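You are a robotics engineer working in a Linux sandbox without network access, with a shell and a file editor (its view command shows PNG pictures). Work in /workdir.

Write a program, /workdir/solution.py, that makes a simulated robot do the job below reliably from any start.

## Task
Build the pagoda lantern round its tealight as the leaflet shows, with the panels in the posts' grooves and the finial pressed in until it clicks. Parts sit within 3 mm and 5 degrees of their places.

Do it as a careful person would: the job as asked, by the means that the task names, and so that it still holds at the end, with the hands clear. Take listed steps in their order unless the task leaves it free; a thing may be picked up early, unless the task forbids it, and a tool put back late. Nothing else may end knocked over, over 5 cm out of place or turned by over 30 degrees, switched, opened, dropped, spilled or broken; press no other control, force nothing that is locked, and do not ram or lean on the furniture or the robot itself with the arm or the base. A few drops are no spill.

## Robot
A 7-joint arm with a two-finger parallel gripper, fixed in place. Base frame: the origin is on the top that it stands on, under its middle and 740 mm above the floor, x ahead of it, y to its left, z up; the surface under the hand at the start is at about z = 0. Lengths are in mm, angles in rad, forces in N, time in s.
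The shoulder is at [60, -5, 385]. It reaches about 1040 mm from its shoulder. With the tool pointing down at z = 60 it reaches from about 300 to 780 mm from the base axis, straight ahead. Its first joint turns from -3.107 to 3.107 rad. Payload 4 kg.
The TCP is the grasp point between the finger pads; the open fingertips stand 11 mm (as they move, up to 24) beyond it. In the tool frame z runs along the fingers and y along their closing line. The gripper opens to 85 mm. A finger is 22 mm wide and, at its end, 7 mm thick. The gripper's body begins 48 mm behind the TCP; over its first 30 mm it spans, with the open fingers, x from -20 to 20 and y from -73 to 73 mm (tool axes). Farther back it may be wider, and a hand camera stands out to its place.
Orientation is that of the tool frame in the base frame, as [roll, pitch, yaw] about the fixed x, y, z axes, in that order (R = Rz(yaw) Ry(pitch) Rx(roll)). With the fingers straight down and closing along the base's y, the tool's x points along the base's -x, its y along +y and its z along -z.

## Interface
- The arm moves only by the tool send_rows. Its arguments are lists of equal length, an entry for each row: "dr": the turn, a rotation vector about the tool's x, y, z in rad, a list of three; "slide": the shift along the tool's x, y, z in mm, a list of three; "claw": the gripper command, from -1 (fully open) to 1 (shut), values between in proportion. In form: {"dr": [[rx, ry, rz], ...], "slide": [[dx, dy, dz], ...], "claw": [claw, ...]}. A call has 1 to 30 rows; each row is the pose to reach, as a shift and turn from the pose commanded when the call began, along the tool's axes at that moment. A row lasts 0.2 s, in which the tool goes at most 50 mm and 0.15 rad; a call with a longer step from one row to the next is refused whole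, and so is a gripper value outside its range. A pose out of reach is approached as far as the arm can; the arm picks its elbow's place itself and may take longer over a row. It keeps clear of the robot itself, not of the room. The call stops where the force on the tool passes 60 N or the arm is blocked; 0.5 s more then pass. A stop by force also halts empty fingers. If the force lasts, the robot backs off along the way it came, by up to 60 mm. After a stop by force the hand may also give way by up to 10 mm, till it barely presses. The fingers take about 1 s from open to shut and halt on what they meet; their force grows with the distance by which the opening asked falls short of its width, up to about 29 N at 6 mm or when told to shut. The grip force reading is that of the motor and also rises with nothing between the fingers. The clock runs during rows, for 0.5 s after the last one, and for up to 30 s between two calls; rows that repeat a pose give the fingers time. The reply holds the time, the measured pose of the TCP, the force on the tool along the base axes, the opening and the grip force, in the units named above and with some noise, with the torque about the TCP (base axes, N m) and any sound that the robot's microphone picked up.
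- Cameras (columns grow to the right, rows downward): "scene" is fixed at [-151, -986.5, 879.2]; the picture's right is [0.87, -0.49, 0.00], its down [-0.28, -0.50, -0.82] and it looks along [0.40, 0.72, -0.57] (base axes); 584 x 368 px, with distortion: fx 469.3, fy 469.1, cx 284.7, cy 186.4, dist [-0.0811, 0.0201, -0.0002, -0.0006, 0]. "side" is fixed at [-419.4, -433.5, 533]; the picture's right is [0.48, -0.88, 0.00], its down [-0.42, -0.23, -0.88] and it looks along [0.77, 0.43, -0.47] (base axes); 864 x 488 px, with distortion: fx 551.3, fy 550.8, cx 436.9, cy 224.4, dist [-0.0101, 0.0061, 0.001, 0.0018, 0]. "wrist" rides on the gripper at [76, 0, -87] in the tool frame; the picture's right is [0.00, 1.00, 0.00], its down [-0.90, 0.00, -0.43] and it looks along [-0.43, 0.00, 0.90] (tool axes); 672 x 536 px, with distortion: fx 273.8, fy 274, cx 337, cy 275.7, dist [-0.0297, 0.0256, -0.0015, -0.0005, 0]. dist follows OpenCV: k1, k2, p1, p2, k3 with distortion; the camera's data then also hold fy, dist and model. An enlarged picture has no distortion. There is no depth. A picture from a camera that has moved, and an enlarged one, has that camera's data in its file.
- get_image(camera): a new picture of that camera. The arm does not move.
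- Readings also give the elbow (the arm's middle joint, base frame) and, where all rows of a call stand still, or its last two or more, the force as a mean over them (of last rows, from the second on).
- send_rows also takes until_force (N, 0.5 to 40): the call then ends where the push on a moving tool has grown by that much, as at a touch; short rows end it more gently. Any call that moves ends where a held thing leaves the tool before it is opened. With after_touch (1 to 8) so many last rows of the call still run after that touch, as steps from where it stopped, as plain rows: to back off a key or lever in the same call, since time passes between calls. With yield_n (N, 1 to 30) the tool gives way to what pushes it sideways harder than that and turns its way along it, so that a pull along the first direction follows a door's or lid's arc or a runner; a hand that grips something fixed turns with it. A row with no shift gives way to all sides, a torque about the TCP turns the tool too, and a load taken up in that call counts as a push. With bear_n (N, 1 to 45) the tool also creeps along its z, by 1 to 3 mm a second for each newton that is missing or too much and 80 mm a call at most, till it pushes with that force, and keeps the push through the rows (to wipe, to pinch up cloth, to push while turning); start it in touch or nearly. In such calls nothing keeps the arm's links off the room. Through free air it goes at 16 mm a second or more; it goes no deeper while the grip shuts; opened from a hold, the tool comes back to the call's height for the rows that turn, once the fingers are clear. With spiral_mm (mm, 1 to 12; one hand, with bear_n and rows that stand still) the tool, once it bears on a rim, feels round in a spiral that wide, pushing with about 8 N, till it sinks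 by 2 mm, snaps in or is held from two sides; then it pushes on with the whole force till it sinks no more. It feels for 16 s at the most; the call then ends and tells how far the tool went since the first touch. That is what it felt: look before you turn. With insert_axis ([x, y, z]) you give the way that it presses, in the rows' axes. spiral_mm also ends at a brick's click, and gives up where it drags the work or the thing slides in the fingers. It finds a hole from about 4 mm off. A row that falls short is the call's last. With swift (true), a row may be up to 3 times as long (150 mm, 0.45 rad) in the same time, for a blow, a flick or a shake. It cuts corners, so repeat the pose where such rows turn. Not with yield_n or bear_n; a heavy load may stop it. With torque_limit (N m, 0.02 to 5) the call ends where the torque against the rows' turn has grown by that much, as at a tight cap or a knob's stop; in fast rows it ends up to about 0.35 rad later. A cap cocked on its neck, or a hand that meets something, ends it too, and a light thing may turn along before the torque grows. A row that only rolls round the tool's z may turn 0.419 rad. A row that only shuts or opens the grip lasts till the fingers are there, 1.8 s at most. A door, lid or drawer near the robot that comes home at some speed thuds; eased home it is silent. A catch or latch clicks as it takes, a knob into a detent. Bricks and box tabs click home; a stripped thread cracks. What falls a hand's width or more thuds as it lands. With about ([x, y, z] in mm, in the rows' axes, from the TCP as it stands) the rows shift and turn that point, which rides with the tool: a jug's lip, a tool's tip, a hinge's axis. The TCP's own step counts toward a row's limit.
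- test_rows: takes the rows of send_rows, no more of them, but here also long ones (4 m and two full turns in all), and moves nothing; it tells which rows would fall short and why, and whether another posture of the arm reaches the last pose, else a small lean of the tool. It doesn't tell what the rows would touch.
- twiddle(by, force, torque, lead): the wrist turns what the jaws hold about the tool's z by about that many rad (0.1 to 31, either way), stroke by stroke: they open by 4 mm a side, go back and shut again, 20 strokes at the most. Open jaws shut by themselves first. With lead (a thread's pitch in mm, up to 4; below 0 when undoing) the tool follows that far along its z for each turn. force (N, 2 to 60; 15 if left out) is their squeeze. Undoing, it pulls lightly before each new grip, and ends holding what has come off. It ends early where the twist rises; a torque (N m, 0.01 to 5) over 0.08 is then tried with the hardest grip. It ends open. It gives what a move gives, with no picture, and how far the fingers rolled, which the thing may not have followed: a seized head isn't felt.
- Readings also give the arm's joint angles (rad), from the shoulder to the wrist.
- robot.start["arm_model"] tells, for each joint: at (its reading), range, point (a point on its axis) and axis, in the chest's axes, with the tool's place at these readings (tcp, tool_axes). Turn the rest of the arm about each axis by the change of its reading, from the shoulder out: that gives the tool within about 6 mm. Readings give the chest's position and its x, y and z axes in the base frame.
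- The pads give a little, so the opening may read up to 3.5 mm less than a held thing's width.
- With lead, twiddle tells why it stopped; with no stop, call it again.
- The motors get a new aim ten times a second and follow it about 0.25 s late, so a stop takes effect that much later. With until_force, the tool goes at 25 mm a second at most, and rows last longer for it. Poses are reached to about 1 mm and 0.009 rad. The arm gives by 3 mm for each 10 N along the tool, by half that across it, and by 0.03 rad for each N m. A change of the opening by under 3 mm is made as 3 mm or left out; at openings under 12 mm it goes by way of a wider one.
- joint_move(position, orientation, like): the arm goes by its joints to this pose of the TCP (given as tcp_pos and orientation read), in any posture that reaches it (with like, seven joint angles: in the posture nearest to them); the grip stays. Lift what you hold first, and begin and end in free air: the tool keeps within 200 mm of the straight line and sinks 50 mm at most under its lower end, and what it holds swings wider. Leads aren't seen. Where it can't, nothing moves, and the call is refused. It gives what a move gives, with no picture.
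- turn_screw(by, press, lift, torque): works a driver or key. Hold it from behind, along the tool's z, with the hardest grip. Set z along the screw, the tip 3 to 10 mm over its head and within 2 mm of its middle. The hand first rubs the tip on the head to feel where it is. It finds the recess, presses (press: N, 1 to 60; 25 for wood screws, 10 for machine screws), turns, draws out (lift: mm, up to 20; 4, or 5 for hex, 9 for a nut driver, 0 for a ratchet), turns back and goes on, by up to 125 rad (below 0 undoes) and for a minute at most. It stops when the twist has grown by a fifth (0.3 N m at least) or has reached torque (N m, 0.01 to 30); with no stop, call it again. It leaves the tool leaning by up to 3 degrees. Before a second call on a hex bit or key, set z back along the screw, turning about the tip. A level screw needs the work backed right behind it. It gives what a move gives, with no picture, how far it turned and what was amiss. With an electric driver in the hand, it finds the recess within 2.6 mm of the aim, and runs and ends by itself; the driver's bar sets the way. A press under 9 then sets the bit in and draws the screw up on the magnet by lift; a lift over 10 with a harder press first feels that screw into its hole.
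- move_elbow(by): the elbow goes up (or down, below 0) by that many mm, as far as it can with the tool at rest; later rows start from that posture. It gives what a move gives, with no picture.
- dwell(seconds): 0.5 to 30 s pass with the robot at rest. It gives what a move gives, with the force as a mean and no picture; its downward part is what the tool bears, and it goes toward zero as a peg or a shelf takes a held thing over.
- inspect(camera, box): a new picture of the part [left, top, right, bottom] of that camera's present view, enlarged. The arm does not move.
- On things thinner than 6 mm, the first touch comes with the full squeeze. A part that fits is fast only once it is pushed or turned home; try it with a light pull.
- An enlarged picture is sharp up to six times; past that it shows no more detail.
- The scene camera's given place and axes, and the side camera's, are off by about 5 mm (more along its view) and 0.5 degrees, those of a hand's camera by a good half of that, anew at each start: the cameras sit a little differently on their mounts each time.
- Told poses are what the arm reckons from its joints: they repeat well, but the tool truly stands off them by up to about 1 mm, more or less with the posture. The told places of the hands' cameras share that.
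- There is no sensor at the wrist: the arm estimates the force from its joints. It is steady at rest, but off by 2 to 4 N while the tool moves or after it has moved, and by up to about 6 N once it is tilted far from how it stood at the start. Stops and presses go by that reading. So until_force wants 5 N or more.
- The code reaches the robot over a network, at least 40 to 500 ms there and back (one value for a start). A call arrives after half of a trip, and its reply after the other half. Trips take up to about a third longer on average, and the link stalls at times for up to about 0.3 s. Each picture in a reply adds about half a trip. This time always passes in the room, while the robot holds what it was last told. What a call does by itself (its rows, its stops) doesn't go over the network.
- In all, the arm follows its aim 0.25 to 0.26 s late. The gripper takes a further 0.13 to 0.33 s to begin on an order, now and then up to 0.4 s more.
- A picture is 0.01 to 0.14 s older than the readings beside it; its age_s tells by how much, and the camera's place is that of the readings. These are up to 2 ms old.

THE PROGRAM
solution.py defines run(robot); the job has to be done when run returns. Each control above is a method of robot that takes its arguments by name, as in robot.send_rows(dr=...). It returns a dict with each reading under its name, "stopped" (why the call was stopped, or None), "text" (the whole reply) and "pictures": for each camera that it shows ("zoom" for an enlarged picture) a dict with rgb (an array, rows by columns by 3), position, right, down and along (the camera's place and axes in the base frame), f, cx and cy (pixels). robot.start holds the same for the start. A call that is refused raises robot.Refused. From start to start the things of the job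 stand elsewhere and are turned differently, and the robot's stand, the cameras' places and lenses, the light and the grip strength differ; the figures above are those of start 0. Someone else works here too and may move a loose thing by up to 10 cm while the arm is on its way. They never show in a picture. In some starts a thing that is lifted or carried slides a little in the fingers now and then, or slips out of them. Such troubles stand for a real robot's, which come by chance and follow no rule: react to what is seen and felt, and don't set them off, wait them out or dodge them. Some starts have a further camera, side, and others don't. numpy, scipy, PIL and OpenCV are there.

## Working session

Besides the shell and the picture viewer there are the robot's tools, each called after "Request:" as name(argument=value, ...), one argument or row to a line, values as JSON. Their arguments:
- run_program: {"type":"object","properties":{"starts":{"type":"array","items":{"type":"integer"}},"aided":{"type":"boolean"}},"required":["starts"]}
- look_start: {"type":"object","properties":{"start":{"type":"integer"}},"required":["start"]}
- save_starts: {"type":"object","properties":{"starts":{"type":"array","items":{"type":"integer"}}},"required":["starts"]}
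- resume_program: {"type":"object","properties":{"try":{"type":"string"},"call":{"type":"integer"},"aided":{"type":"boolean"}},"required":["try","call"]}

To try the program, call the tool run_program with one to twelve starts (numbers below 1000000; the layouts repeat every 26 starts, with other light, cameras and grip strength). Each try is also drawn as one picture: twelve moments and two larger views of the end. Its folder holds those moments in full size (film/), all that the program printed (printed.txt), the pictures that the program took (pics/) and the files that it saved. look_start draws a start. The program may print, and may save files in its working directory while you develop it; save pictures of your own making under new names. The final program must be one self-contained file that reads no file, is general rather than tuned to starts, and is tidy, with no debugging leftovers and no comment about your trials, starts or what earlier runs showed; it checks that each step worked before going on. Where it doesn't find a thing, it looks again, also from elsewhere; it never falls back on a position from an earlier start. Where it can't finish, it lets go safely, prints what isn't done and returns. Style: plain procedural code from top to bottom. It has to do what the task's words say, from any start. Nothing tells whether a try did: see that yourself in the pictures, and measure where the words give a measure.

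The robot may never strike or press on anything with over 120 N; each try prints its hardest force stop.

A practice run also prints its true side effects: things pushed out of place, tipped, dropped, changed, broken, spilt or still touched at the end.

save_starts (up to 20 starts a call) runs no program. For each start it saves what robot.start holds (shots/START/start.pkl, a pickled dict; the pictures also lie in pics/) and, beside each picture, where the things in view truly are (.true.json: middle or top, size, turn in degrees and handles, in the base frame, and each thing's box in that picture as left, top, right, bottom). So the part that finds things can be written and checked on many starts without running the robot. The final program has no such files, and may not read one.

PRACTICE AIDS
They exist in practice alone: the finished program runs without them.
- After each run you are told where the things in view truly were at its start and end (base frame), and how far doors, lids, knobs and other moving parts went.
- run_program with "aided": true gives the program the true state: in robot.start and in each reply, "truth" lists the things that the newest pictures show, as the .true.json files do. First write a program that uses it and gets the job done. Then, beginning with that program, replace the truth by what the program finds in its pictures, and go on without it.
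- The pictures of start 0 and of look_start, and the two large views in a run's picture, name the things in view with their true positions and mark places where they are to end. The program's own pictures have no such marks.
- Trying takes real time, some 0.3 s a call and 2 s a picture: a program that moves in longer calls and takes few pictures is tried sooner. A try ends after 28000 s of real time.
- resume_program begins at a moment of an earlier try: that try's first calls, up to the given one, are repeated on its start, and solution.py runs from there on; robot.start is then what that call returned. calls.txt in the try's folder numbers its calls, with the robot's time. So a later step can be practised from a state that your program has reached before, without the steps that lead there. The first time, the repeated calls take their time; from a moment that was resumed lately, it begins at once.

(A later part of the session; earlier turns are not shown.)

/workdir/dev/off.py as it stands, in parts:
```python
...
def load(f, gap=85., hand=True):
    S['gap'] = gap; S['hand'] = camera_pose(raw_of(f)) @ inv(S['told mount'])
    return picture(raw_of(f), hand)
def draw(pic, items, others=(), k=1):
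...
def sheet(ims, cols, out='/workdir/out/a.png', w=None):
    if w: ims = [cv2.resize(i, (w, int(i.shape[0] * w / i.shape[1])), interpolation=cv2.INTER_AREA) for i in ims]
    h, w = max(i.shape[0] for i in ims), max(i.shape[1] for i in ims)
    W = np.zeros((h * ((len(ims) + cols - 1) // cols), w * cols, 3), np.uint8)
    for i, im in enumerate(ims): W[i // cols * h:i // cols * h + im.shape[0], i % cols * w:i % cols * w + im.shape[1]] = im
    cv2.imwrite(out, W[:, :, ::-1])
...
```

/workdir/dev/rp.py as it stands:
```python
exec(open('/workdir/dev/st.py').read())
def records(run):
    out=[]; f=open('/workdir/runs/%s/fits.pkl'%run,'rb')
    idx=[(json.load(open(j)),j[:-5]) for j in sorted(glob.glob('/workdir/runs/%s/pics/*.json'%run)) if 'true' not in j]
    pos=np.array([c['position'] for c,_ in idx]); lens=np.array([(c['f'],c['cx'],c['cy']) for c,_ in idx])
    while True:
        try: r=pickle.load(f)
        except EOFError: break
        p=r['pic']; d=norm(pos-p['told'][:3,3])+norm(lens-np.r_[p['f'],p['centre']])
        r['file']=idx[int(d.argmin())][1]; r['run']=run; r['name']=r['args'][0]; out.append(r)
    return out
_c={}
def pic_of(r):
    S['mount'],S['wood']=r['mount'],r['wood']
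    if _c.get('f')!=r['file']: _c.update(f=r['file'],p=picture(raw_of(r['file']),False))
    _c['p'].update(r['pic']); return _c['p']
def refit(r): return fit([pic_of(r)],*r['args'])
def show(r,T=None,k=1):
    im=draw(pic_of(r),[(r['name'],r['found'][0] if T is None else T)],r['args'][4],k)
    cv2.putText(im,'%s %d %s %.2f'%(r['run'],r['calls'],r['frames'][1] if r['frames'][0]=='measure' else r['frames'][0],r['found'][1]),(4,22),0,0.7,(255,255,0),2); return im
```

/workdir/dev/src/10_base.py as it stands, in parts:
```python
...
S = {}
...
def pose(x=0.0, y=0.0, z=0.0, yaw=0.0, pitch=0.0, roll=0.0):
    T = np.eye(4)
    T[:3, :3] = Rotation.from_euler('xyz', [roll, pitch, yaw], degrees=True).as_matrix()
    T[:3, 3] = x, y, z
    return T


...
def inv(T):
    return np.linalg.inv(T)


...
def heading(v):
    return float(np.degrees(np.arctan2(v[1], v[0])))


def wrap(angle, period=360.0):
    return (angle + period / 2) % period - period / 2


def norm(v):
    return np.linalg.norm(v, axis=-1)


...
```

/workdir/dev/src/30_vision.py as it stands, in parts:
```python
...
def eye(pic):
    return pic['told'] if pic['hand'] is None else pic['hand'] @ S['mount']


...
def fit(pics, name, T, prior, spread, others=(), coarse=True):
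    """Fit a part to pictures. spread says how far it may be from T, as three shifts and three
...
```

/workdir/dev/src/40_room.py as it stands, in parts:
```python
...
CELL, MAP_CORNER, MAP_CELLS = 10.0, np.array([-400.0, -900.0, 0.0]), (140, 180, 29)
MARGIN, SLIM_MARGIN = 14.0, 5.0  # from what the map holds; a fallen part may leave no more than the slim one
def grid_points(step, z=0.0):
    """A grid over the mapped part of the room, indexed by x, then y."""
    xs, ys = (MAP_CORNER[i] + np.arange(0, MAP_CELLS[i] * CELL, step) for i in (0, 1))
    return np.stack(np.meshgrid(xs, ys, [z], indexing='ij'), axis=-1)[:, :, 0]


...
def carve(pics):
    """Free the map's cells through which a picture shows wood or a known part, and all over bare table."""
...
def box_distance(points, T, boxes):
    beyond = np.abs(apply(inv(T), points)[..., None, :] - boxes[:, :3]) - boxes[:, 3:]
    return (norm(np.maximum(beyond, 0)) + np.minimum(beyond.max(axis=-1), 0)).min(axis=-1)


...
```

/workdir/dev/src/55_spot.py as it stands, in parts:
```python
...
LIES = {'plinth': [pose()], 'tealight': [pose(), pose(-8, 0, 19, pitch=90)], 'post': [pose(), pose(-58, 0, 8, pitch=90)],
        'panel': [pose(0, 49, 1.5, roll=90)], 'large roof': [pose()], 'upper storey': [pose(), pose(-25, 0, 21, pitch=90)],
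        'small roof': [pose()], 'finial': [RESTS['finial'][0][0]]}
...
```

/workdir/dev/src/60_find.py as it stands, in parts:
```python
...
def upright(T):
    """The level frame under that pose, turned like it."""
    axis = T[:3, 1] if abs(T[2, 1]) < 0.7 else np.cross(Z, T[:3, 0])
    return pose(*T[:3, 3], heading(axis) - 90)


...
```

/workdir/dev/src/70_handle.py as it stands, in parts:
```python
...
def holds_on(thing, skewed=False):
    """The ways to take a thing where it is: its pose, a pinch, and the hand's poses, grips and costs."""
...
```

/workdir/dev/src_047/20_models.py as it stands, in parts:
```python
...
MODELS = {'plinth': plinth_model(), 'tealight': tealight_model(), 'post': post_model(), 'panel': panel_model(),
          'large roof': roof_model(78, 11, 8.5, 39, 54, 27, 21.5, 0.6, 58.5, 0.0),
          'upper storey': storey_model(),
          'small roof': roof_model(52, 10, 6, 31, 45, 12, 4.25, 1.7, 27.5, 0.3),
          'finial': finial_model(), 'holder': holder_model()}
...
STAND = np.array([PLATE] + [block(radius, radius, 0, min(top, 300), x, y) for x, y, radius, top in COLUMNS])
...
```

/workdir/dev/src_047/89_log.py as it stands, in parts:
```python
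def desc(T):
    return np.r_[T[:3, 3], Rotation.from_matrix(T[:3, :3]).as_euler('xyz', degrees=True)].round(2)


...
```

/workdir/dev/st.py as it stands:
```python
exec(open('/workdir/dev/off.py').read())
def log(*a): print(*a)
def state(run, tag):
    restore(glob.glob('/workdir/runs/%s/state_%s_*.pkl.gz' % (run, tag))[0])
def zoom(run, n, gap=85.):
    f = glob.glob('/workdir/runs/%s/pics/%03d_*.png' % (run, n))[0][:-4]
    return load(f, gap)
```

```bash
cd /workdir; cat dev/src/50_arm.py | sed -n 1,215p
```

```text
# ---------------------------------------------------------------- the arm

SHOULDER, UPPER_ARM, FOREARM, HAND = np.array([60.0, 0.0, 385.0]), 421.0, 314.0, 309.5
FLIP, FINGER_BALLS = np.diag([1.0, -1.0, -1.0]), 32
FIRST_STEPS = np.pad([(0, 0, 0), (0, 0, 70), (0, 50, 0), (0, 0, 130), (0, -50, 0), (12, 20, 0), (-12, 20, 0)], ((0, 0), (0, 3)))


def mast_turn(bow):
    """How far the first joint turns toward the mast with the upper arm bowed so far. Its head meets a high elbow."""
    return 1.22 + 0.26 * step_up(bow, 0.55, 0.85)


def posture(hands):
    """Joint angles in rad, the wrist's distance from the shoulder, and the elbow. The elbow is up;
    toward the mast the first joint stays behind and the forearm swings on."""
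    wrist = hands[:, :3, 3] - HAND * hands[:, :3, 2] - SHOULDER
    span = norm(wrist)
    d = np.clip(span, 150, UPPER_ARM + FOREARM - 1)
    q = np.zeros((len(hands), 7))
    q[:, 3] = np.arccos((d * d - UPPER_ARM ** 2 - FOREARM ** 2) / (2 * UPPER_ARM * FOREARM))
    along = (UPPER_ARM + FOREARM * np.cos(q[:, 3])) * span / d
    bow = np.arccos(wrist[:, 2] / span) - np.arccos(along / span)
    q[:, 0] = np.minimum(np.arctan2(wrist[:, 1], wrist[:, 0]), mast_turn(bow))
    ahead = wrist[:, 0] * np.cos(q[:, 0]) + wrist[:, 1] * np.sin(q[:, 0])
    q[:, 1] = np.arctan2(ahead, wrist[:, 2]) - np.arccos(np.clip(along / np.hypot(ahead, wrist[:, 2]), -1, 1))
    upper_arm = Rotation.from_euler('ZY', q[:, :2])
    beyond = upper_arm.inv().apply(wrist)
    q[:, 2] = -np.arctan2(beyond[:, 1], beyond[:, 0])
    M = (upper_arm * Rotation.from_euler('ZY', q[:, 2:4] * (-1, 1))).inv().as_matrix() @ hands[:, :3, :3]
    q[:, 4] = -np.arctan2(M[:, 1, 2], M[:, 0, 2])
    q[:, 5] = np.arccos(np.clip(M[:, 2, 2], -1, 1))
    q[:, 6] = -np.arctan2(-M[:, 2, 1], M[:, 2, 0])
    return q, span, SHOULDER + upper_arm.apply(UPPER_ARM * Z)


def slack(hands):
    """How far these poses are from the arm's limits, in mm or about that; below 0 is out of reach."""
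    q, span, _ = posture(hands)
    roll = q[:, 4] + q[:, 6]
    bent = np.min([2.0 - q[:, 5], q[:, 5] - 0.2, 2.9 - np.abs(q[:, 6]), 2.3 - np.abs(q[:, 4]), 2.95 - np.abs(roll)], axis=0)
    straight = np.minimum(0.7 - q[:, 5], 2.4 - np.abs(wrap(roll, 2 * np.pi)))
    angles = np.min([np.maximum(bent, np.minimum(straight, 0.1)), 2.1 + q[:, 0], 2 * (q[:, 1] - 0.08), 0.85 + q[:, 2]], axis=0)
    return np.min([span - 255, 728 - span, 100 * angles], axis=0)


def hand_balls(gap):
    """The hand as balls (x, y, z, radius) in the tool's frame; the fingers' ends come first."""
    tip, inner = fingertip(gap), gap / 2
    balls = [(x, s * (inner + 3.7), tip - z, 3.7) for s in (1, -1) for x in (-7.6, 0, 7.6) for z in (3.4, 13, 23, 33)]
    balls += [(x, s * (inner + 8), tip - z, 6) for s in (1, -1) for x in (-4, 4) for z in (14, 27)]
    for s in (1, -1):
        balls += [(x, s * (inner + y), tip - z, 11) for x in (-9, 9) for y, z in ((11, 46), (21, 50))]
        balls += [(0, s * min(inner + 28, 54), -52, 21), (0, s * 50, -78, 22), (62, s * 25, -150, 26)]
    balls += [(0, 0, -68, 21), (0, 0, -105, 43), (80, 0, -100, 23), (52, 0, -112, 20), (-42, 0, -110, 20)]
    return np.array(balls + [(0, 0, z, 48) for z in (-145, -190, -235, -275, -HAND)])


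def part_balls(name, grip):
    """A held part as small balls along the edges of its hull, in the tool's frame."""
    points = apply(grip, box_edges(hull(name), 32))
    return np.c_[points, np.zeros(len(points))]


def clearance(hands, balls, skip=()):
    """The least room of the hand's balls and the forearm at each of these poses."""
    if len(hands) > 1500:
        return np.concatenate([clearance(half, balls, skip) for half in np.array_split(hands, 2)])
    elbow = posture(hands)[2]
    wrist = hands[:, :3, 3] - HAND * hands[:, :3, 2]
    points = balls[:, :3] @ hands[:, :3, :3].transpose(0, 2, 1) + hands[:, None, :3, 3]
    along = (elbow - SHOULDER)[:, None] / UPPER_ARM
    nearest = SHOULDER + along * np.clip(((points - SHOULDER) * along).sum(axis=2), 0, UPPER_ARM)[..., None]
    own = (norm(points - nearest) - balls[:, 3] - 55).min(axis=1)
    forearm = wrist[:, None] + np.linspace(0.2, 1, 5)[:, None] * (elbow - wrist)[:, None]
    room = room_at(np.concatenate([points, forearm], axis=1), np.r_[balls[:, 3], np.full(5, 50.0)], skip)
    return np.minimum(room.min(axis=1), own)


def linkage(angles):
    """The tool's pose at these joint angles, which are told more finely than its orientation, and how
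    it shifts and turns with each of them."""
    model, T, axes, points = S['model'], pose(z=SHOULDER[2]), [], []
    for axis, point, now, then in zip(model['axis'], np.array(model['point']), angles, model['at']):
        axes.append(T[:3, :3] @ axis)
        points.append(apply(T, point))
        T = T @ twist(np.r_[point, np.array(axis) * (now - then)]) @ pose(*-point)
    hand = pose(*apply(T, model['tcp']))
    hand[:3, :3] = Rotation.from_matrix(T[:3, :3] @ np.array(model['tool_axes']).T).as_matrix()
    return hand, np.hstack([np.cross(axes, hand[:3, 3] - points), axes]).T


def steer():
    """Draw the reckoned aim of the arm toward the hand: a little within the joints' play, else wholly."""
    d = untwist(inv(S['aim']) @ S['hand'])
    gains = 0.25 + 0.75 * np.array([step_up(norm(d[:3]), 0.9, 1.6), step_up(norm(d[3:]), 0.007, 0.014)])
    S['aim'] = S['aim'] @ twist(d * np.repeat(gains, 3))


def note(reply, passed=None):
    """Take in the readings after a move through these poses. Gives the reason if it was stopped."""
    S['hand'] = linkage(reply['joint angles'])[0]
    S['hand'][:3, 3] = reply['tcp_pos']
    S['gap'], S['reply'] = reply['finger_gap'], reply
    S['clicked'] |= any(sound in str(reply.get('heard')) for sound in ('snap', 'click'))
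    if passed is None:
        S['aim'] = S['hand']
    elif reply['stopped']:
        passed = np.concatenate([line(a, b, 0.5, 0.01) for a, b in zip([S['aim']] + passed, passed)])
        S['aim'] = passed[norm(passed[:, :3, 3] - S['hand'][:3, 3]).argmin()]
    else:
        S['aim'] = passed[-1]
    steer()
    return reply['stopped']


def follow(hands, **options):
    """Move through poses that lie a row apart and come to rest. Gives the reason if the move was stopped."""
    hands = list(hands) + [hands[-1]] * 3
    while hands:
        hands[:1] = line(S['aim'], hands[0], 45, 0.14)
        rows = np.array([untwist(inv(S['aim']) @ T) for T in hands[:30]])
        count = int(np.argmax(np.r_[norm(rows[:, 3:]) > 2.6, True]))
        reply = S['robot'].send_rows(dr=rows[:count, 3:].tolist(), slide=rows[:count, :3].tolist(),
                                     claw=[S['claw']] * count, **options)
        if note(reply, hands[:count]):
            return reply['stopped']
        hands = hands[count:]
    return None


def line(start, end, step=30.0, turn=0.12):
    d = untwist(inv(start) @ end)
    count = int(max(1, np.ceil(norm(d[:3]) / step), np.ceil(norm(d[3:]) / turn)))
    return np.array([start @ twist(d * (k + 1) / count) for k in range(count)])


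def go(end, step=30.0, **options):
    return follow(line(S['aim'], end, step), **options)


def set_gap(gap):
    """Ask for an opening and wait till the fingers are there or have met something."""
    S['claw'] = float(np.clip(1 - gap / 42.5, -1, 1))
    for _ in range(3):
        before = S['gap']
        follow([S['aim']])
        if abs(S['gap'] - gap) < 1.2 or abs(S['gap'] - before) < 0.3:
            break


def polar(T):
    """A pose as bearing and distance from the shoulder, height, two tilts and a spin."""
    bearing = heading(T[:3, 3] - SHOULDER)
    R = pose(yaw=-bearing)[:3, :3] @ T[:3, :3] @ FLIP
    swing = np.degrees(turn_between(Z, R[:, 2]))
    spin = heading(Rotation.from_rotvec(-swing, degrees=True).apply(R[:, 0]))
    return np.array([bearing, norm(T[:2, 3] - SHOULDER[:2]), T[2, 3], swing[0], swing[1], spin])


def from_polar(c):
    zero = np.zeros(len(c))
    turn = Rotation.from_rotvec(c[:, :1] * Z, degrees=True)
    hands = np.tile(np.eye(4), (len(c), 1, 1))
    hands[:, :3, :3] = (turn * Rotation.from_rotvec(np.c_[c[:, 3:5], zero], degrees=True)
                        * Rotation.from_rotvec(c[:, 5:] * Z, degrees=True)).as_matrix() @ FLIP
    hands[:, :3, 3] = turn.apply(np.c_[c[:, 1], zero, c[:, 2]]) + SHOULDER * (1, 1, 0)
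    return hands


def lifted(c, height, pull, keep):
    """That pose raised to the height, drawn in, with less tilt, and brought within reach."""
    c = np.r_[c[0], c[1] - pull, max(c[2], height), keep * c[3:5], c[5]]
    rise = c[2] + HAND * np.cos(np.radians(norm(c[3:5]))) - SHOULDER[2]
    behind = HAND * np.sin(np.radians(c[4]))
    c[1] = np.clip(c[1] + behind, 290 + 75 * step_up(rise, 150, 330), np.sqrt(705 ** 2 - rise ** 2)) - behind
    return c


def path_through(stops):
    rows = [stops[0][None]]
    for a, b in zip(stops, stops[1:]):
        d = b - a
        shift = norm(np.r_[np.radians(d[0]) * max(a[1], b[1]), d[1:3]])
        turn = abs(d[0] + d[5]) + np.radians(max(norm(a[3:5]), norm(b[3:5]))) * abs(d[0]) + norm(d[3:5])
        count = int(np.ceil(max(shift / 32, turn / 7, abs(d[0]) / 7, abs(d[5]) / 7)))
        rows.append(a + d * np.arange(1, count + 1)[:, None] / max(count, 1))
    return from_polar(np.vstack(rows))


def best_path(options, ends, balls, skip):
    """The first of these lists of stops that keeps ample room, else the best one, and its rating.
    Near the journey's ends a path may be as tight as they are."""
    tight, least = clearance(ends, balls, skip), min(0, slack(ends)[0]) - 1
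    best, best_rating = None, -np.inf
    for stops in options:
        hands = path_through(stops)
        if slack(hands).min() < least:
            continue
        fine = np.concatenate([hands, hands[1:]])
        fine[len(hands):, :3, 3] = (hands[1:, :3, 3] + hands[:-1, :3, 3]) / 2
        room = clearance(fine, balls, skip)
        wanted = (tight + 0.15 * norm(fine[:, None, :3, 3] - ends[:, :3, 3])).min(axis=1)
        rating = (room - np.minimum(wanted, 22)).min()
        if rating > best_rating and (room > np.minimum(wanted - 3, 2)).all():
            best, best_rating = stops, rating
        if best_rating > -3:
            break
    return best, best_rating


def ways_up(T, height):
    """Lists of stops that lead from a pose up to the height, with a first step aside or back along the fingers."""
    c = polar(T)
```

```bash
cd /workdir; sed -n '215,340p' dev/src/50_arm.py; cat dev/src/40_room.py; ls runs/050_start119/*.gz; cat dev/off.py | head -40
```

```text
    c = polar(T)
    back = np.array([polar(T @ pose(z=-distance)) for distance in (0, 50, 100, 160)])
    back[:, 5] = np.unwrap(back[:, 5], period=360)
    starts = [[c, c + step] for step in FIRST_STEPS] + [list(back[:count]) for count in (2, 3, 4)]
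    return [stops + [lifted(stops[-1], height, pull, keep)] for stops in starts for pull in (0, 100, 200)
            for keep in (0, 1)[:1 + (norm(c[3:5]) > 8)]]


def route(start, end, balls, skip=()):
    """A path of rows between two poses that keeps clear of everything, or None."""
    a, b, ends = polar(start), polar(end), np.array([start, end])
    lowest = 150 + (balls[:, 2] + balls[:, 3]).max()
    direct = norm(start[:3, 3] - end[:3, 3]) < 130 or min(a[2], b[2]) > lowest
    best, best_rating = best_path([[a, b]] * bool(direct), ends, balls, skip)
    for height in np.arange(lowest, lowest + 190, 45):
        if best_rating > -3:
            break
        up, down = (best_path(ways_up(T, height), ends, balls, skip)[0] for T in ends)
        if up and down:
            detours = [[]] + [[lifted(c, height, pull, 0) for c in (up[-1], down[-1])] for pull in (0, 100, 200, 300)]
            stops, rating = best_path([up + detour + down[::-1] for detour in detours], ends, balls, skip)
            if rating > best_rating:
                best, best_rating = stops, rating
    return path_through(best)[1:] if best else None


def load_balls():
    """The balls of the hand as it is now, with what it holds, and the things that they leave out."""
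    held = S['held']
    if held is None:
        return hand_balls(max(S['gap'], 42.5 * (1 - S['claw']))), ()
    return np.vstack([hand_balls(S['gap']), part_balls(held['name'], S['grip'])]), (held,)


def straighten():
    """Take the usual posture by a joint move that ends where the hand is. False if that is refused."""
    try:
        note(S['robot'].joint_move(position=S['reply']['tcp_pos'], like=posture(S['hand'][None])[0][0].tolist(),
                                   orientation=Rotation.from_matrix(S['hand'][:3, :3]).as_euler('xyz').tolist()))
    except S['robot'].Refused:
        return False
    return True


def turn_left(angles):
    """How far the first joint may still turn toward the mast."""
    return mast_turn(angles[1]) + 0.14 - angles[0]


def mind_elbow():
    """Bring the elbow away from the mast, or back up over the hand."""
    if turn_left(S['reply']['joint angles']) < 0.08 and clearance(S['hand'][None], *load_balls())[0] > 20:
        straighten()
    for _ in range(2):
        turn, _, swing = S['reply']['joint angles'][:3]
        if swing > (0.3 if turn > 1.2 else 0.5) or (swing < -0.5 and turn < 0.8):
            try:
                note(S['robot'].move_elbow(by=250), [S['aim']])
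            except S['robot'].Refused:
                break


def safe_rows(hands):
    """How many of these poses the arm can pass, moving its joints as little as it can, before its
    elbow swings toward the mast."""
    angles = np.array(S['reply']['joint angles'])
    for count, hand in enumerate(np.repeat(hands, 2, axis=0)):
        T, motion = linkage(angles)
        angles += np.linalg.pinv(motion) @ np.r_[hand[:3, 3] - T[:3, 3], untwist(hand @ inv(T))[3:]]
        if turn_left(angles) < 0:
            return max(count // 2, 1)
    return len(hands)


def travel(end):
    """Go to a pose by a clear route. False if there is none or the arm did not get there.
    The elbow swings out as the hand spins, so it is minded before the descent and near the mast."""
    hands = route(S['hand'], end, *load_balls())
    if hands is None or not len(hands):
        return hands is not None
    descent = len(hands) - int(np.argmax(hands[::-1, 2, 3] > hands[:, 2, 3].max() - 1))
    for leg in np.split(hands, [descent] if descent < len(hands) - 2 else []):
        while len(leg):
            count = safe_rows(leg)
            if follow(leg[:count]):
                return False
            mind_elbow()
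            leg = leg[count:]
    return norm(S['hand'][:3, 3] - end[:3, 3]) < 10


def clear_ones(hands, least):
    hands = np.array(hands)
    hands = hands[slack(hands) > 0]
    return hands[clearance(hands, *load_balls()) > least] if len(hands) else hands


def first_clear(hands, least=15.0):
    """Go to the first of these poses that is in reach and clear. False if there is none."""
    return any(travel(T) for T in clear_ones(hands, least)[:4])


def mind_wrist():
    """A wrist that has folded over to its mirrored posture soon meets its stops. It is turned back
    high over the table and nearly straight, where the hand swings little."""
    roll, bend = S['reply']['joint angles'][4:6]
    if bend < -0.25 and abs(roll) > 1.5:
        spin = np.copysign(75, roll)
        if first_clear(from_polar(np.array([(bearing, 540, 400, 0, -42, spin) for bearing in (0, -30, 30, -55)])), 35):
            log('WRIST', S['reply']['joint angles'])
            straighten()
            log('WRIST', S['reply']['joint angles'], S['reply']['text'][:300])


def draw_in():
    """From where the hand stands at first, go up and inward, unwind the wrist and straighten the arm."""
    here, wrist = polar(S['hand']), np.degrees(S['reply']['joint angles'][6])
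    here[5] = wrist + wrap(here[5] - wrist)
    there = np.r_[np.clip(here[0], -50, 50), 400, max(here[2], 380), 0, 0, np.clip(here[5], -110, 110)]
    follow(path_through([here, there])[1:])
    if not straighten():
        mind_elbow()


# ---------------------------------------------------------------- the room

CELL, MAP_CORNER, MAP_CELLS = 10.0, np.array([-400.0, -900.0, 0.0]), (140, 180, 29)
MARGIN, SLIM_MARGIN = 14.0, 5.0  # from what the map holds; a fallen part may leave no more than the slim one


def grid_points(step, z=0.0):
    """A grid over the mapped part of the room, indexed by x, then y."""
    xs, ys = (MAP_CORNER[i] + np.arange(0, MAP_CELLS[i] * CELL, step) for i in (0, 1))
    return np.stack(np.meshgrid(xs, ys, [z], indexing='ij'), axis=-1)[:, :, 0]


def wood_colour(pic):
    """The colour of the table in front of the robot, as this camera shows it."""
    ground = grid_points(CELL).reshape(-1, 3)
    ground = ground[(ground[:, 0] > 180) & (norm(ground) < 520)]
    ground = ground[in_sight(pic, ground)]
    r, g, b = np.log(lookup(cv2.GaussianBlur(pic['rgb'], (0, 0), 1.5), project(pic, ground)) + 6).T
    warm = r - b > np.percentile(r - b, 80) - 0.25
    return float(np.median((r - g)[warm])), float(np.median((g - b)[warm]))


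def bare(pic):
    """Pixels that show wood: the table, a rack or the floor."""
    if 'bare' not in pic:
        glare = step_up(cv2.blur(np.float32(pic['rgb'][..., 0]), (5, 5)), 90, 150)
        wood = (cv2.GaussianBlur(tones(pic)[0], (0, 0), 1.0) > -0.12 - 0.14 * glare).astype(np.uint8)
        wood = cv2.morphologyEx(wood, cv2.MORPH_OPEN, np.ones((3, 3), np.uint8))
        count, labels, stats, _ = cv2.connectedComponentsWithStats(wood, connectivity=4)
        pic['bare'] = ((stats[:, cv2.CC_STAT_AREA] > 3500) & (np.arange(count) > 0))[labels]
    return pic['bare']


def map_walls(pics):
    """The distance of each map cell from the edge of the region in which wood was seen."""
    ground = grid_points(CELL)
    for pic in pics:
        uv = project(pic, ground)
        S['table'] |= within(pic, uv, 2) & lookup(bare(pic), uv)
    seen = ndimage.binary_opening(S['table'], np.ones((4, 4))) | (norm(ground) < 120)
    room = np.zeros(seen.shape, np.uint8)
    cv2.fillConvexPoly(room, cv2.convexHull(cv2.findNonZero(seen.astype(np.uint8))), 1)
    S['walls'] = ndimage.distance_transform_edt(room) * CELL - CELL


def hull(name):
    return np.array(MODELS[name].get('hull', MODELS[name]['solids']))


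def box_edges(boxes, step):
    """Points along the edges of boxes, about a step apart."""
    points = []
    for box in boxes:
        axes = [np.linspace(-half, half, 2 + int(2 * half / step)) for half in box[3:]]
        grid = np.stack(np.meshgrid(*axes), axis=-1).reshape(-1, 3)
        points.append(box[:3] + grid[(np.abs(grid) > box[3:] - 0.01).sum(axis=1) >= 2])
    return np.vstack(points)


def carve(pics):
    """Free the map's cells through which a picture shows wood or a known part, and all over bare table."""
    for pic in pics:
        origin, shown = eye(pic)[:3, 3], unmasked(pic)
        reach = np.where(bare(pic), 1e6, 0).astype(np.float32) * shown
        for thing in S['things'] if pic['hand'] is not None else ():
            ray = origin - thing['pose'][:3, 3]
            for box in apply(thing['pose'], corners(hull(thing['name']) + (0, 0, 0, 5, 5, 3))) if ray[2] > 0.75 * norm(ray) else ():
                reach = np.maximum(reach, fill_box(np.zeros_like(reach), pic, box, norm(box - origin).max() + 15) * shown)
        reach = cv2.erode(reach, np.ones((3, 3)))
        for cells in np.array_split(np.argwhere(S['filled']), 6):
            points = MAP_CORNER + cells * CELL
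            uv = project(pic, points)
            free = within(pic, uv, 2) & (norm(points - origin) < lookup(reach, uv))
            S['filled'][tuple(cells[free].T)] = False
    S['filled'] &= S['filled'][..., :1].copy()
    solid = ndimage.binary_opening(S['filled'], np.ones((2, 2, 2)))
    solid = np.pad(np.logical_or.accumulate(solid[..., ::-1], axis=2)[..., ::-1], ((0, 0), (0, 0), (0, 10)))
    S['distance'] = (ndimage.distance_transform_edt(~solid) * CELL).astype(np.float32)


def box_distance(points, T, boxes):
    beyond = np.abs(apply(inv(T), points)[..., None, :] - boxes[:, :3]) - boxes[:, 3:]
    return (norm(np.maximum(beyond, 0)) + np.minimum(beyond.max(axis=-1), 0)).min(axis=-1)


def stand_distance(points):
    beside = norm(points[..., None, :2] - COLUMNS[:, :2]) - COLUMNS[:, 2]
    columns = np.maximum(beside, points[..., None, 2] - COLUMNS[:, 3]).min(axis=-1)
    return np.minimum(columns, box_distance(points, np.eye(4), np.array([PLATE, MAST_HEAD])))


def room_at(points, radii, skip=()):
    """How much room balls at these points have, less a margin for how well each obstacle is known."""
    cells = np.moveaxis((points - MAP_CORNER) / CELL, -1, 0)
    room = np.minimum(ndimage.map_coordinates(S['distance'], cells, order=1, mode='nearest') - S['margin'],
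                      ndimage.map_coordinates(S['walls'], cells[:2], order=1, mode='nearest') - 10)
    room = np.minimum(room, points[..., 2] + 4)
    near = norm(points[..., :2] - (20, 50)) < 290 + radii
    room[near] = np.minimum(room[near], stand_distance(points[near]) - 4)
    solids = [(thing['pose'], hull(thing['name'])) for thing in S['things'] if not any(thing is s for s in skip)]
    for T, boxes in solids + S['racks']:
        near = norm(points - T[:3, 3]) < 160 + radii
        room[near] = np.minimum(room[near], box_distance(points[near], T, boxes))
    return np.minimum(room - radii, 40)
runs/050_start119/state_1_99.pkl.gz
runs/050_start119/state_scene_130.pkl.gz
runs/050_start119/state_scene_192.pkl.gz
runs/050_start119/state_scene_200.pkl.gz
runs/050_start119/state_scene_256.pkl.gz
runs/050_start119/state_scene_265.pkl.gz
runs/050_start119/state_scene_277.pkl.gz
# offline helpers
import json, pickle, glob, os, sys, time
for f in sorted(glob.glob('/workdir/dev/src/[0-8]*.py')): exec(compile(open(f).read(), f, 'exec'))
np.set_printoptions(suppress=True, linewidth=170, precision=2)
def raw_of(f):
    c = json.load(open(f + '.json')); c['rgb'] = cv2.imread(f + '.png')[:, :, ::-1]; return c
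def setup(start):
    s = pickle.load(open(f'/workdir/shots/{start}/start.pkl', 'rb'))
    T = pose(*s['tcp_pos'], *np.degrees(s['orientation'])[::-1])
    S['told mount'] = inv(T) @ camera_pose(s['pictures']['wrist']); S['mount'] = S['told mount'].copy(); S['gap'] = 85.; S['wood'] = (0.39, 0.48)
    return s
def load(f, gap=85., hand=True):
    S['gap'] = gap; S['hand'] = camera_pose(raw_of(f)) @ inv(S['told mount'])
    return picture(raw_of(f), hand)
def draw(pic, items, others=(), k=1):
    im = cv2.resize(pic['rgb'].astype(np.uint8), None, fx=k, fy=k, interpolation=cv2.INTER_CUBIC)
    for name, T in items:
        p, uv, n, col = contour(pic, MODELS[name], T, others)
        if not len(p): continue
        off, st = edge_offsets(pic, uv, n, 2)
        for u, o, s in zip(uv, off, st):
            cv2.circle(im, tuple(((u + 0.5) * k * 8 - 4).astype(int)), 9, (0, 255, 0) if abs(o) < 1 and s > 5 else (255, 0, 0), -1, cv2.LINE_AA, 3)
    return im
def sheet(ims, cols, out='/workdir/out/a.png', w=None):
    if w: ims = [cv2.resize(i, (w, int(i.shape[0] * w / i.shape[1])), interpolation=cv2.INTER_AREA) for i in ims]
    h, w = max(i.shape[0] for i in ims), max(i.shape[1] for i in ims)
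    W = np.zeros((h * ((len(ims) + cols - 1) // cols), w * cols, 3), np.uint8)
    for i, im in enumerate(ims): W[i // cols * h:i // cols * h + im.shape[0], i % cols * w:i % cols * w + im.shape[1]] = im
    cv2.imwrite(out, W[:, :, ::-1])
def log(*a): print(*a)
def desc(T):
    return np.r_[T[:3, 3], Rotation.from_matrix(T[:3, :3]).as_euler('xyz', degrees=True)].round(2)
```

```bash
cd /workdir; cat > dev/t31.py <<'EOF'
import sys
exec(open('/workdir/dev/rp.py').read())
for run in sys.argv[1:]:
    R=records(run)
    k=[i for i,r in enumerate(R) if r['name']=='upper storey' and 'see_base' in r['frames']]
    if not k: continue
    r=R[k[0]]
    roof=[q for q in R[:k[0]] if q['name']=='large roof'][-1]['found'][0]
    storey0=r['args'][1]
    others=[o for o in r['args'][4] if norm(o[0][:3,3]-roof[:3,3])>3]+[(storey0,MODELS['upper storey']['solids'])]
    frame=upright(roof)
    T,share,_=fit([pic_of(r)],'large roof',roof,frame,(1.5,1.5,.5,.15,.15,1),others)
    seat=T@pose(z=88)
    end=[q for q in R if q['name']=='small roof' and 'seated' in q['frames']][-1]['found'][0]
    old=r['found'][0]@pose(z=43); kept=T@inv(roof)@storey0@pose(z=43)
    f=lambda A:np.r_[(A[:3,3]-end[:3,3])[:2],wrap(heading(A[:3,0])-heading(end[:3,0]),90)].round(1)
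    print(run,'roof share %.2f'%share,'moved',(T-roof)[:3,3].round(1),'| by roof',f(seat),'kept',f(kept),'old',f(old))
EOF
ls runs | grep -E "^(04[678]|050)_" | xargs -P 8 -n 5 python3 dev/t31.py 2>&1 | sort | head -45
```

```text
046_start89 roof share 0.99 moved [-0.4 -0.1  0.2] | by roof [ 0.2  0.4 -0. ] kept [ 0.3  0.5 -0.3] old [ 0.3  0.4 -0.2]
046_start90 roof share 1.00 moved [-0.1  0.5  0.4] | by roof [ 0.9 -0.8 -0.4] kept [ 0.7 -0.4 -0.2] old [-0.4 -0.3 -0.2]
046_start91 roof share 1.00 moved [0.3 0.  0.2] | by roof [-0.5  1.3  0.1] kept [-0.2  1.2 -0.1] old [ 1.1 -0.   0. ]
046_start92 roof share 1.00 moved [ 0.5 -1.1  0.2] | by roof [-0.  -2.2 -0.4] kept [-0.3 -2.1 -0.4] old [-0.5  0.3 -0.2]
046_start93 roof share 1.00 moved [-0.3 -0.  -0.1] | by roof [-0.8 -0.2  0. ] kept [-0.5 -0.1 -0. ] old [-0.4  0.1 -0.1]
046_start94 roof share 1.00 moved [0.4 0.2 0.4] | by roof [-1.  -0.1 -0. ] kept [-0.3 -0.1 -0.1] old [-0.5 -0.1 -0.1]
046_start95 roof share 1.00 moved [ 0.7  1.  -0.1] | by roof [0.5 1.4 0.1] kept [ 1.   1.5 -0. ] old [0.6 0.6 0. ]
047_start100 roof share 1.00 moved [ 0.3 -0.2 -0.2] | by roof [-0.4  0.1 -0.2] kept [-0.1 -0.3 -0.3] old [-0.1  0.1 -0.2]
047_start101 roof share 0.84 moved [-0.2  0.1  0.2] | by roof [-0.7  1.1 -0.2] kept [-0.5  0.7 -0.1] old [-0.3  0.7 -0.1]
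047_start102 roof share 0.90 moved [0.1 0.4 0.2] | by roof [-0.6  0.3 -0.2] kept [-0.6 -0.2 -0.3] old [-0.4 -0.1 -0.2]
047_start103 roof share 0.99 moved [0.5 0.4 0. ] | by roof [-1.5 -1.2 -0.1] kept [-1.  -0.8 -0. ] old [ 0.7  0.1 -0. ]
047_start96 roof share 0.90 moved [ 0.  -0.3 -0. ] | by roof [-0.7 -0.  -0.4] kept [-0.5 -0.1 -0.1] old [-0.5  0.1  0.2]
047_start97 roof share 0.99 moved [ 0.2  0.2 -0.2] | by roof [-0.4  0.6  0. ] kept [-0.1  1.2 -0.2] old [-0.1  0.9 -0.1]
047_start98 roof share 0.99 moved [ 0.   0.  -0.1] | by roof [0.3 0.4 0.2] kept [0.4 0.7 0.1] old [0.5 0.5 0. ]
047_start99 roof share 1.00 moved [-0.3  0.3 -0.1] | by roof [-1.1 -0.8  0. ] kept [-0.8 -0.4  0.2] old [-0.1  0.7  0.1]
048_start104 roof share 1.00 moved [-0.8  0.1 -0. ] | by roof [-1.6  0.7 -0.2] kept [-1.6  0.4 -0.1] old [-0.6  0.3 -0.1]
048_start105 roof share 1.00 moved [-0.1 -0.2 -0.1] | by roof [-0.1 -0.1 -0. ] kept [ 0.   0.1 -0. ] old [ 0.1  0.1 -0. ]
048_start106 roof share 0.82 moved [-1.1 -0.5 -0.1] | by roof [-1.7 -0.3  0. ] kept [-1.4 -0.4 -0.2] old [-0.4 -0.1 -0. ]
048_start107 roof share 1.00 moved [-0.8  0.2 -0. ] | by roof [-2.   0.1 -0.1] kept [-1.6 -0.1 -0. ] old [-0.4 -0.   0. ]
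048_start108 roof share 0.87 moved [0.6 0.  0.2] | by roof [-0.7 -0.  -0.3] kept [-0.6 -0.1 -0.2] old [-0.6  0.  -0.2]
048_start109 roof share 0.98 moved [ 0.2 -0.1 -0. ] | by roof [-0.7 -0.3 -0.3] kept [-0.  -0.  -0.2] old [-0.3 -0.  -0.1]
048_start110 roof share 0.97 moved [ 0.  -0.1  0.1] | by roof [-0.9 -0.7 -0.3] kept [-0.8 -0.1 -0.1] old [-0.8 -0.3  0. ]
048_start111 roof share 0.93 moved [-0.9 -0.6 -0.1] | by roof [-1.6 -1.5  0. ] kept [-1.1 -0.7  0.1] old [-0.2 -0.4  0.2]
048_start112 roof share 1.00 moved [ 0.1 -0.1 -0.1] | by roof [-0.8  0.1  0. ] kept [-0.8  0.2 -0.3] old [-0.4  0.4  0.1]
048_start113 roof share 1.00 moved [0.1 0.1 0.2] | by roof [-1.2  0.1  0.1] kept [-0.6 -0.2  0.1] old [-0.6  0.1  0.1]
048_start114 roof share 1.00 moved [0.8 0.2 0.1] | by roof [-1.3 -0.9 -0. ] kept [-0.3 -0.3 -0.1] old [-0.  -0.1 -0.1]
048_start115 roof share 0.84 moved [-0.4 -0.2  0.4] | by roof [ 0.7  0.  -0.3] kept [0.4 0.1 0.1] old [ 0.2 -0.   0.1]
050_start116 roof share 1.00 moved [0.1 0.3 0.2] | by roof [-1.3  0.6 -0.1] kept [-1.   0.3  0.1] old [0.2 0.  0.1]
050_start117 roof share 0.98 moved [-0.2 -0.2  0. ] | by roof [-1.1  1.1  0.1] kept [-0.5  0.8 -0.1] old [ 0.4  0.4 -0.1]
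050_start118 roof share 1.00 moved [-0.2 -1.1 -0.2] | by roof [-0.2 -2.6 -0.1] kept [-0.1 -2.  -0.1] old [ 0.2  0.4 -0. ]
050_start120 roof share 1.00 moved [-0.1 -0.1  0.1] | by roof [-0.8  0.2 -0.1] kept [-0.7  0.1  0. ] old [-0.9  0.4  0.1]
050_start121 roof share 0.81 moved [ 0.8  0.7 -0.1] | by roof [ 0.1 -0.1 -0. ] kept [ 0.   0.5 -0.2] old [-0.5 -0.5 -0.1]
050_start122 roof share 0.86 moved [ 0.1  0.3 -0.1] | by roof [-6.7  0.  -1.9] kept [-6.5 -0.3 -2. ] old [-2.7 -0.2 -1.8]
050_start123 roof share 0.90 moved [0.2 0.9 0.1] | by roof [ 0.2  1.1 -0.3] kept [ 0.2  1.  -0.2] old [ 0.   0.  -0.2]
050_start124 roof share 0.99 moved [0.2 0.  0. ] | by roof [ 0.7  0.2 -0.3] kept [ 0.3  0.5 -0.2] old [ 0.4  0.6 -0.2]
050_start125 roof share 1.00 moved [-0.   0.2 -0. ] | by roof [-0.3 -1.2  0.2] kept [ 0.1 -0.7  0.2] old [0.3 0.1 0.3]
050_start126 roof share 0.84 moved [ 0.1  0.3 -0.1] | by roof [ 0.4 -0.2  0.3] kept [ 0.7 -0.1  0.3] old [ 0.4 -0.   0. ]
050_start127 roof share 0.85 moved [-0.1  0.2  0. ] | by roof [-0.9  0.1  0. ] kept [-0.4  0.2 -0. ] old [-0.4 -0.2 -0.1]
```

```bash
cd /workdir; cat > dev/t32.py <<'EOF'
import sys
exec(open('/workdir/dev/rp.py').read())
ims=[]
for run in sys.argv[1:]:
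    R=records(run)
    k=[i for i,r in enumerate(R) if r['name']=='upper storey' and 'see_base' in r['frames']]
    r=R[k[0]]
    roof=[q for q in R[:k[0]] if q['name']=='large roof'][-1]['found'][0]
    storey0=r['args'][1]
    held=[o for o in r['args'][4] if norm(o[0][:3,3]-roof[:3,3])>3]
    others=held+[(storey0,MODELS['upper storey']['solids'])]
    T,share,_=fit([pic_of(r)],'large roof',roof,upright(roof),(1.5,1.5,.5,.15,.15,1),others)
    for q in R[k[0]-14:]:
        if q['name'] in('large roof','upper storey','small roof') and 'see_held' not in q['frames']: print(run,q['calls'],q['name'],q['frames'][:2],desc(q['found'][0]),round(q['found'][1],2))
    print('roof now',desc(T))
    p=pic_of(r)
    im=draw(p,[('large roof',T)],others,2); im2=draw(p,[('upper storey',r['found'][0])],r['args'][4],2)
    ims+= [im[:500,330:1010],im2[:500,330:1010]]
sheet(ims,2)
EOF
python3 dev/t32.py 050_start118 046_start92 | cut -c1-150
```

```text
050_start118 309 large roof ['measure', 'see_base'] [159.51 333.63 116.98   0.05   0.   175.85] 1.0
050_start118 315 upper storey ['seated', 'put'] [159.67 334.4  162.72  -0.14   0.03 175.8 ] 0.85
050_start118 315 upper storey ['seated', 'put'] [159.67 334.41 162.73  -0.15   0.03 175.79] 0.85
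050_start118 322 small roof ['measure', 'take'] [ 194.38 -232.37    0.82   -0.05    0.04   15.45] 0.88
050_start118 332 upper storey ['measure', 'see_base'] [159.74 335.68 162.85  -0.12   0.03 175.89] 0.91
050_start118 338 small roof ['seated', 'put'] [159.5  335.18 205.84  -0.01  -0.45 -94.07] 0.89
050_start118 404 small roof ['measure', 'see_base'] [159.89 334.72 205.77  -0.29  -0.23 -94.07] 0.75
roof now [159.27 332.54 116.74   0.05   0.01 175.86]
046_start92 308 large roof ['measure', 'see_base'] [158.77 333.55 116.14   0.    -0.1  175.7 ] 0.97
046_start92 314 upper storey ['seated', 'put'] [158.62 333.78 162.02  -0.11  -0.01 175.67] 0.78
046_start92 314 upper storey ['seated', 'put'] [158.61 333.79 162.03  -0.12  -0.02 175.67] 0.79
046_start92 321 small roof ['measure', 'take'] [ 194.29 -233.01    0.13   -0.13    0.11   15.39] 0.88
046_start92 331 upper storey ['measure', 'see_base'] [158.88 335.15 162.09  -0.09  -0.01 175.81] 0.9
046_start92 337 small roof ['seated', 'put'] [159.41 334.73 204.99  -0.03  -0.26 -93.94] 0.85
046_start92 359 small roof ['measure', 'see_base'] [158.84 334.41 205.24  -0.25  -0.17 -93.88] 0.76
roof now [159.24 332.5  116.3   -0.    -0.09 175.7 ]
```

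View /workdir/out/a.png

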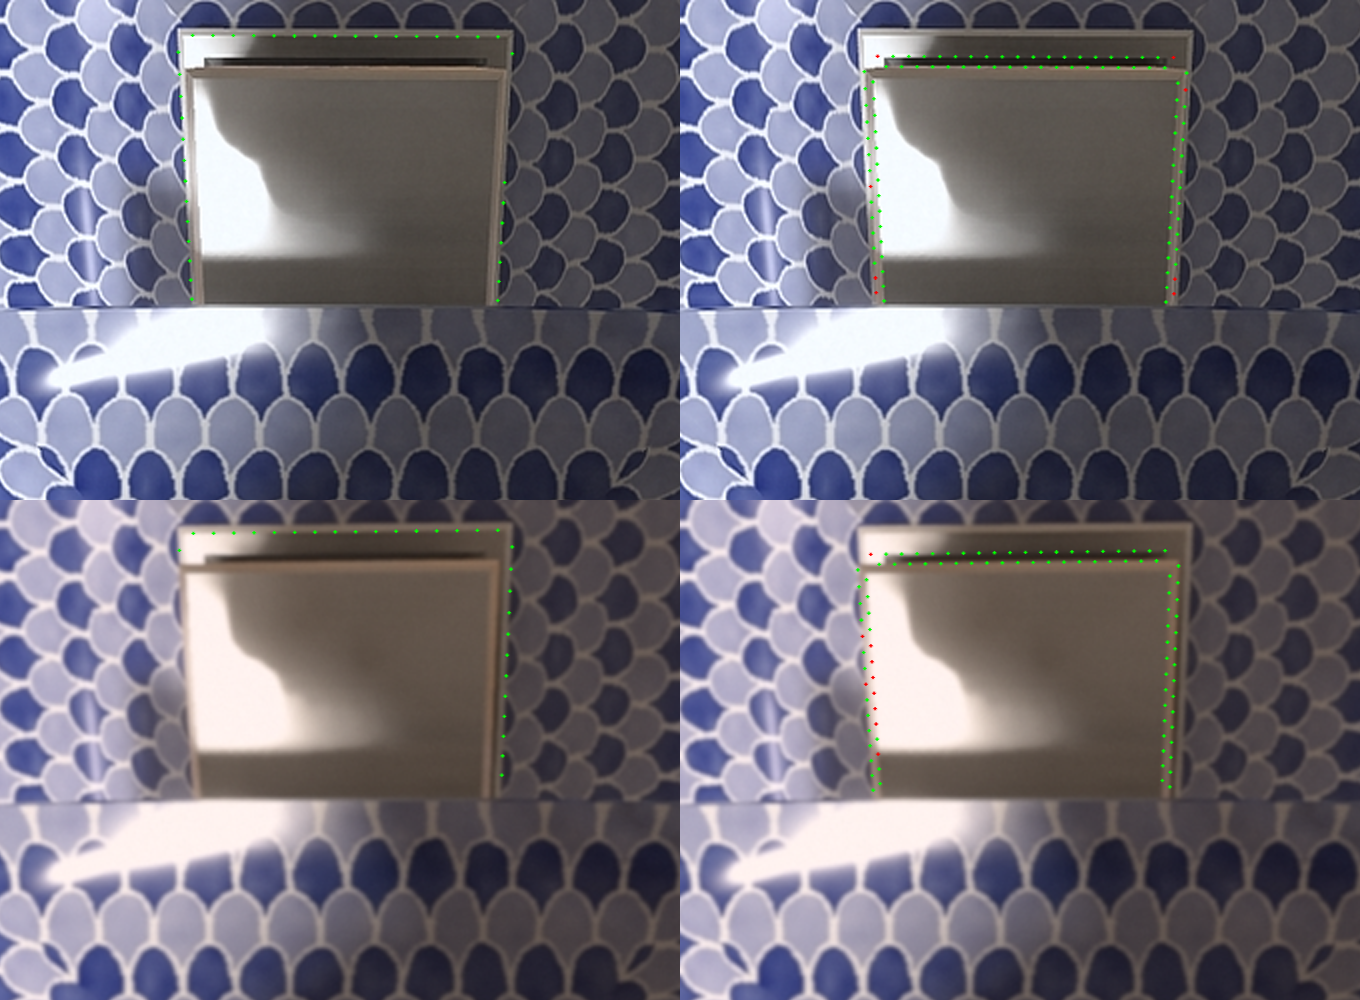

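```bash
cd /workdir; cp -r dev/src dev/src_050; cat > dev/t33.py <<'EOF'
exec(open('/workdir/dev/st.py').read())
def log(*a): pass
state('050_start119','scene_130')
S['margin']=SLIM_MARGIN
print([(t['name'],t['pose'][:2,3].round()) for t in S['things']])
S['filled'][box_distance(grid_points(CELL, 80), np.eye(4), STAND) < 50] = False
carve([])
for name in ('tealight','finial','upper storey','small roof','large roof'):
  for y in (127,-100):
    row=[]
    for x in (170,150,135,120,105,90,80,69):
        if np.hypot(x,y)<108+ (19 if name in('tealight','finial') else 25): row.append('col'); continue
        keep=S['things']; S['things']=[]
        t=dict(name=name,pose=pose(x,y,0)@LIES[name][0])
        h=holds_on(t,True)
        S['things']=keep
        if not h: row.append('-'); continue
        c=np.concatenate([k[4] for k in h]); p=np.concatenate([k[2] for k in h]); b=p[c.argmin()]
        row.append('%d:%d/%d'%(x,c.min(),np.degrees(np.arccos(-b[2,2]))))
    print(name,y,row)
EOF
python3 dev/t33.py
```

```text
Traceback (most recent call last):
  File "/workdir/dev/t33.py", line 3, in <module>
    state('050_start119','scene_130')
    ~~~~~^^^^^^^^^^^^^^^^^^^^^^^^^^^^
  File "<string>", line 4, in state
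IndexError: list index out of range
```

```bash
cd /workdir; cat > dev/t34.py <<'EOF'
import glob,json,numpy as np
rng=np.random.default_rng(0)
size={'tealight':19,'finial':15,'upper storey':25,'small roof':56,'large roof':84}
tot={}
for s in range(26):
    f=glob.glob(f'/workdir/shots/{s}/pics/*.true.json')
    things={}
    for g in f:
        d=json.load(open(g))
        for t in (d if isinstance(d,list) else d.get('things',d.get('truth',[]))):
            things[t['name']]=t
    if s==0: print(list(things)[:30], list(things.values())[0])
EOF
python3 dev/t34.py | cut -c1-900; grep -h -A12 "take .* 0\.[0-4][0-9]* true" runs/04[3568]*/log.txt runs/050*/log.txt runs/03[456]*/log.txt | grep "\] take\|confirm" | cut -c1-110 | head -40
```

```text
['lantern plinth', 'battery tealight', 'grooved post', 'fretwork panel', 'large roof', 'upper storey', 'small roof', 'brass finial'] {'name': 'lantern plinth', 'centre': [427.0, 152.0, 12.0], 'size': [136.0, 136.0, 24.0], 'yaw': -95.0, 'tilt': 0, 'foot_top_z': [0.0, 24.0], 'box': [246, 161, 299, 197]}
[117 263 34] take tealight [542.31 -57.82   0.42   0.03  -0.08  -0.  ] moved [-0.39  0.52  0.02] 0.03 true ([4
[131 295 36] confirm tealight [459.16 -44.35   0.48   0.07  -0.01   0.  ] 0.76
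[135 306 37] take tealight [458.86 -45.07   0.2    0.02   0.02   0.  ] moved [-0.3  -0.72 -0.29] 0.86 true ([4
[324 806 60] take small roof [   3.81 -290.65    1.25    0.05    0.05   78.74] moved [-0.28  0.31  0.01] 0.07 
[343 853 63] confirm small roof [  68.72 -343.87    1.23    0.03    0.08   75.14] 0.84
[347 863 64] take small roof [  69.38 -343.75    0.36   -0.04   -0.01   75.15] moved [ 0.29 -0.61 -0.86] 0.83 
[368 913 67] take finial [ 193.11 -386.45   16.6  -180.     74.43  -51.12] moved [-0.59 -0.6  -0.28] 0.77 true
[271 627 57] take upper storey [ 361.86 -139.77    0.59    0.01    0.     54.9 ] moved [-0.34 -0.65 -0.02] 0.0
[286 663 60] confirm upper storey [ 448.8  -145.83    0.56    0.      0.01   51.07] 0.8
[290 671 61] take upper storey [ 448.86 -145.49    0.1    -0.      0.05   51.09] moved [ 0.3   0.17 -0.46] 0.8
[309 714 63] take small roof [  36.89 -332.34    0.19   -0.03    0.17   51.85] moved [-0.05  0.39 -1.24] 0.85 
[327 735 61] take finial [ 316.22 -322.73   16.18 -179.79   75.04   88.93] moved [-0.75 -3.78  3.25] 0.3 true 
[338 762 65] confirm finial [ 305.76 -325.05   16.6   179.98   74.21  106.2 ] 0.68
[343 776 66] take finial [ 305.52 -325.36   16.84  179.95   74.24  106.72] moved [-0.3  -0.32  0.15] 0.79 true
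[299 721 58] take small roof [ 412.7  -443.04    1.82   -0.06    0.02   69.21] moved [1.02 2.18 0.07] 0.2 true
[312 751 61] confirm small roof [ 349.7  -426.45    1.08   -0.21    0.03   79.66] 0.89
[317 766 61] take small roof [ 350.29 -426.43    0.7    -0.07   -0.02   79.64] moved [ 0.12 -0.58 -0.38] 0.85 
[347 831 64] take finial [412.63 -82.12  17.04 179.99  74.47 151.64] moved [-1.16  0.4   1.14] 0.82 true None
[110 268 36] take tealight [ 506.48 -179.52    0.35    0.03   -0.03   -0.  ] moved [ 0.06 -0.1  -0.  ] 0.0 tru
[125 304 38] confirm tealight [ 587.33 -156.85    0.39    0.01   -0.02   -0.  ] 0.82
[130 315 40] take tealight [ 587.83 -156.86    0.79    0.02    0.06    0.  ] moved [ 0.49 -0.01  0.39] 0.86 tr
[282 635 63] take upper storey [ 279.77 -325.91    0.8    -0.      0.02   50.48] moved [0.1  0.17 0.  ] 0.01 t
[296 666 66] confirm upper storey [ 330.46 -371.85    0.77    0.      0.02   49.31] 0.74
[300 674 67] take upper storey [ 330.72 -371.48    0.31   -0.01    0.01   49.23] moved [ 0.44  0.04 -0.46] 0.7
[318 716 68] take small roof [  31.83 -319.94    0.47   -0.08    0.12   35.13] moved [-0.19 -0.51 -0.99] 0.88 
[367 803 60] take finial [ 297.11 -249.71   16.45 -179.99   75.06   30.11] moved [-0.31 -0.35  0.58] 0.44 true
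[386 848 64] confirm finial [ 299.64 -258.08   16.36 -179.84   74.48    5.5 ] 0.64
[391 863 64] take finial [ 299.21 -257.75   16.79 -179.85   74.08    5.63] moved [-0.52 -0.37  0.26] 0.85 true
[120 272 32] take tealight [137.51 174.79  -0.13  -0.02  -0.01  -0.  ] moved [-0.37 -0.65  0.06] 0.07 true Non
[112 230 32] take tealight [311.76 -95.58   0.52  -0.     0.03   0.  ] moved [ 0.66 -0.39 -0.05] 0.03 true ([2
[125 258 34] confirm tealight [ 266.74 -177.45    0.92   -0.05    0.04   -0.  ] 0.77
[129 268 35] take tealight [ 266.82 -177.27    0.9    -0.04    0.06    0.  ] moved [ 0.08  0.18 -0.01] 0.83 tr
[316 721 56] take large roof [433.51 -50.42   0.28  -0.16   0.05  50.47] moved [ 1.77  0.66 -0.09] 0.17 true N
[332 759 59] confirm large roof [490.66 -70.51   0.31  -0.14  -0.04  52.87] 0.93
[336 766 60] take large roof [490.07 -70.51  -0.65  -0.08   0.03  52.85] moved [-0.36  0.48 -0.95] 0.97 true N
[324 729 75] take small roof [  33.35 -332.18    1.46    0.12    0.08   50.98] moved [-2.73  2.62  0.39] 0.29 
[336 757 78] confirm small roof [ -18.11 -304.1     0.78   -0.14   -0.11   52.67] 0.93
[340 767 79] take small roof [ -18.57 -304.88    0.58    0.01   -0.01   52.65] moved [-0.89 -0.11 -0.2 ] 0.88 
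[365 823 81] take finial [ 194.79 -256.04   16.07  179.97   74.99  115.4 ] moved [ 0.15 -1.37 -0.42] 0.18 true
[381 860 85] confirm finial [ 358.8  -354.15   16.39 -179.93   75.53   14.17] 0.48
```

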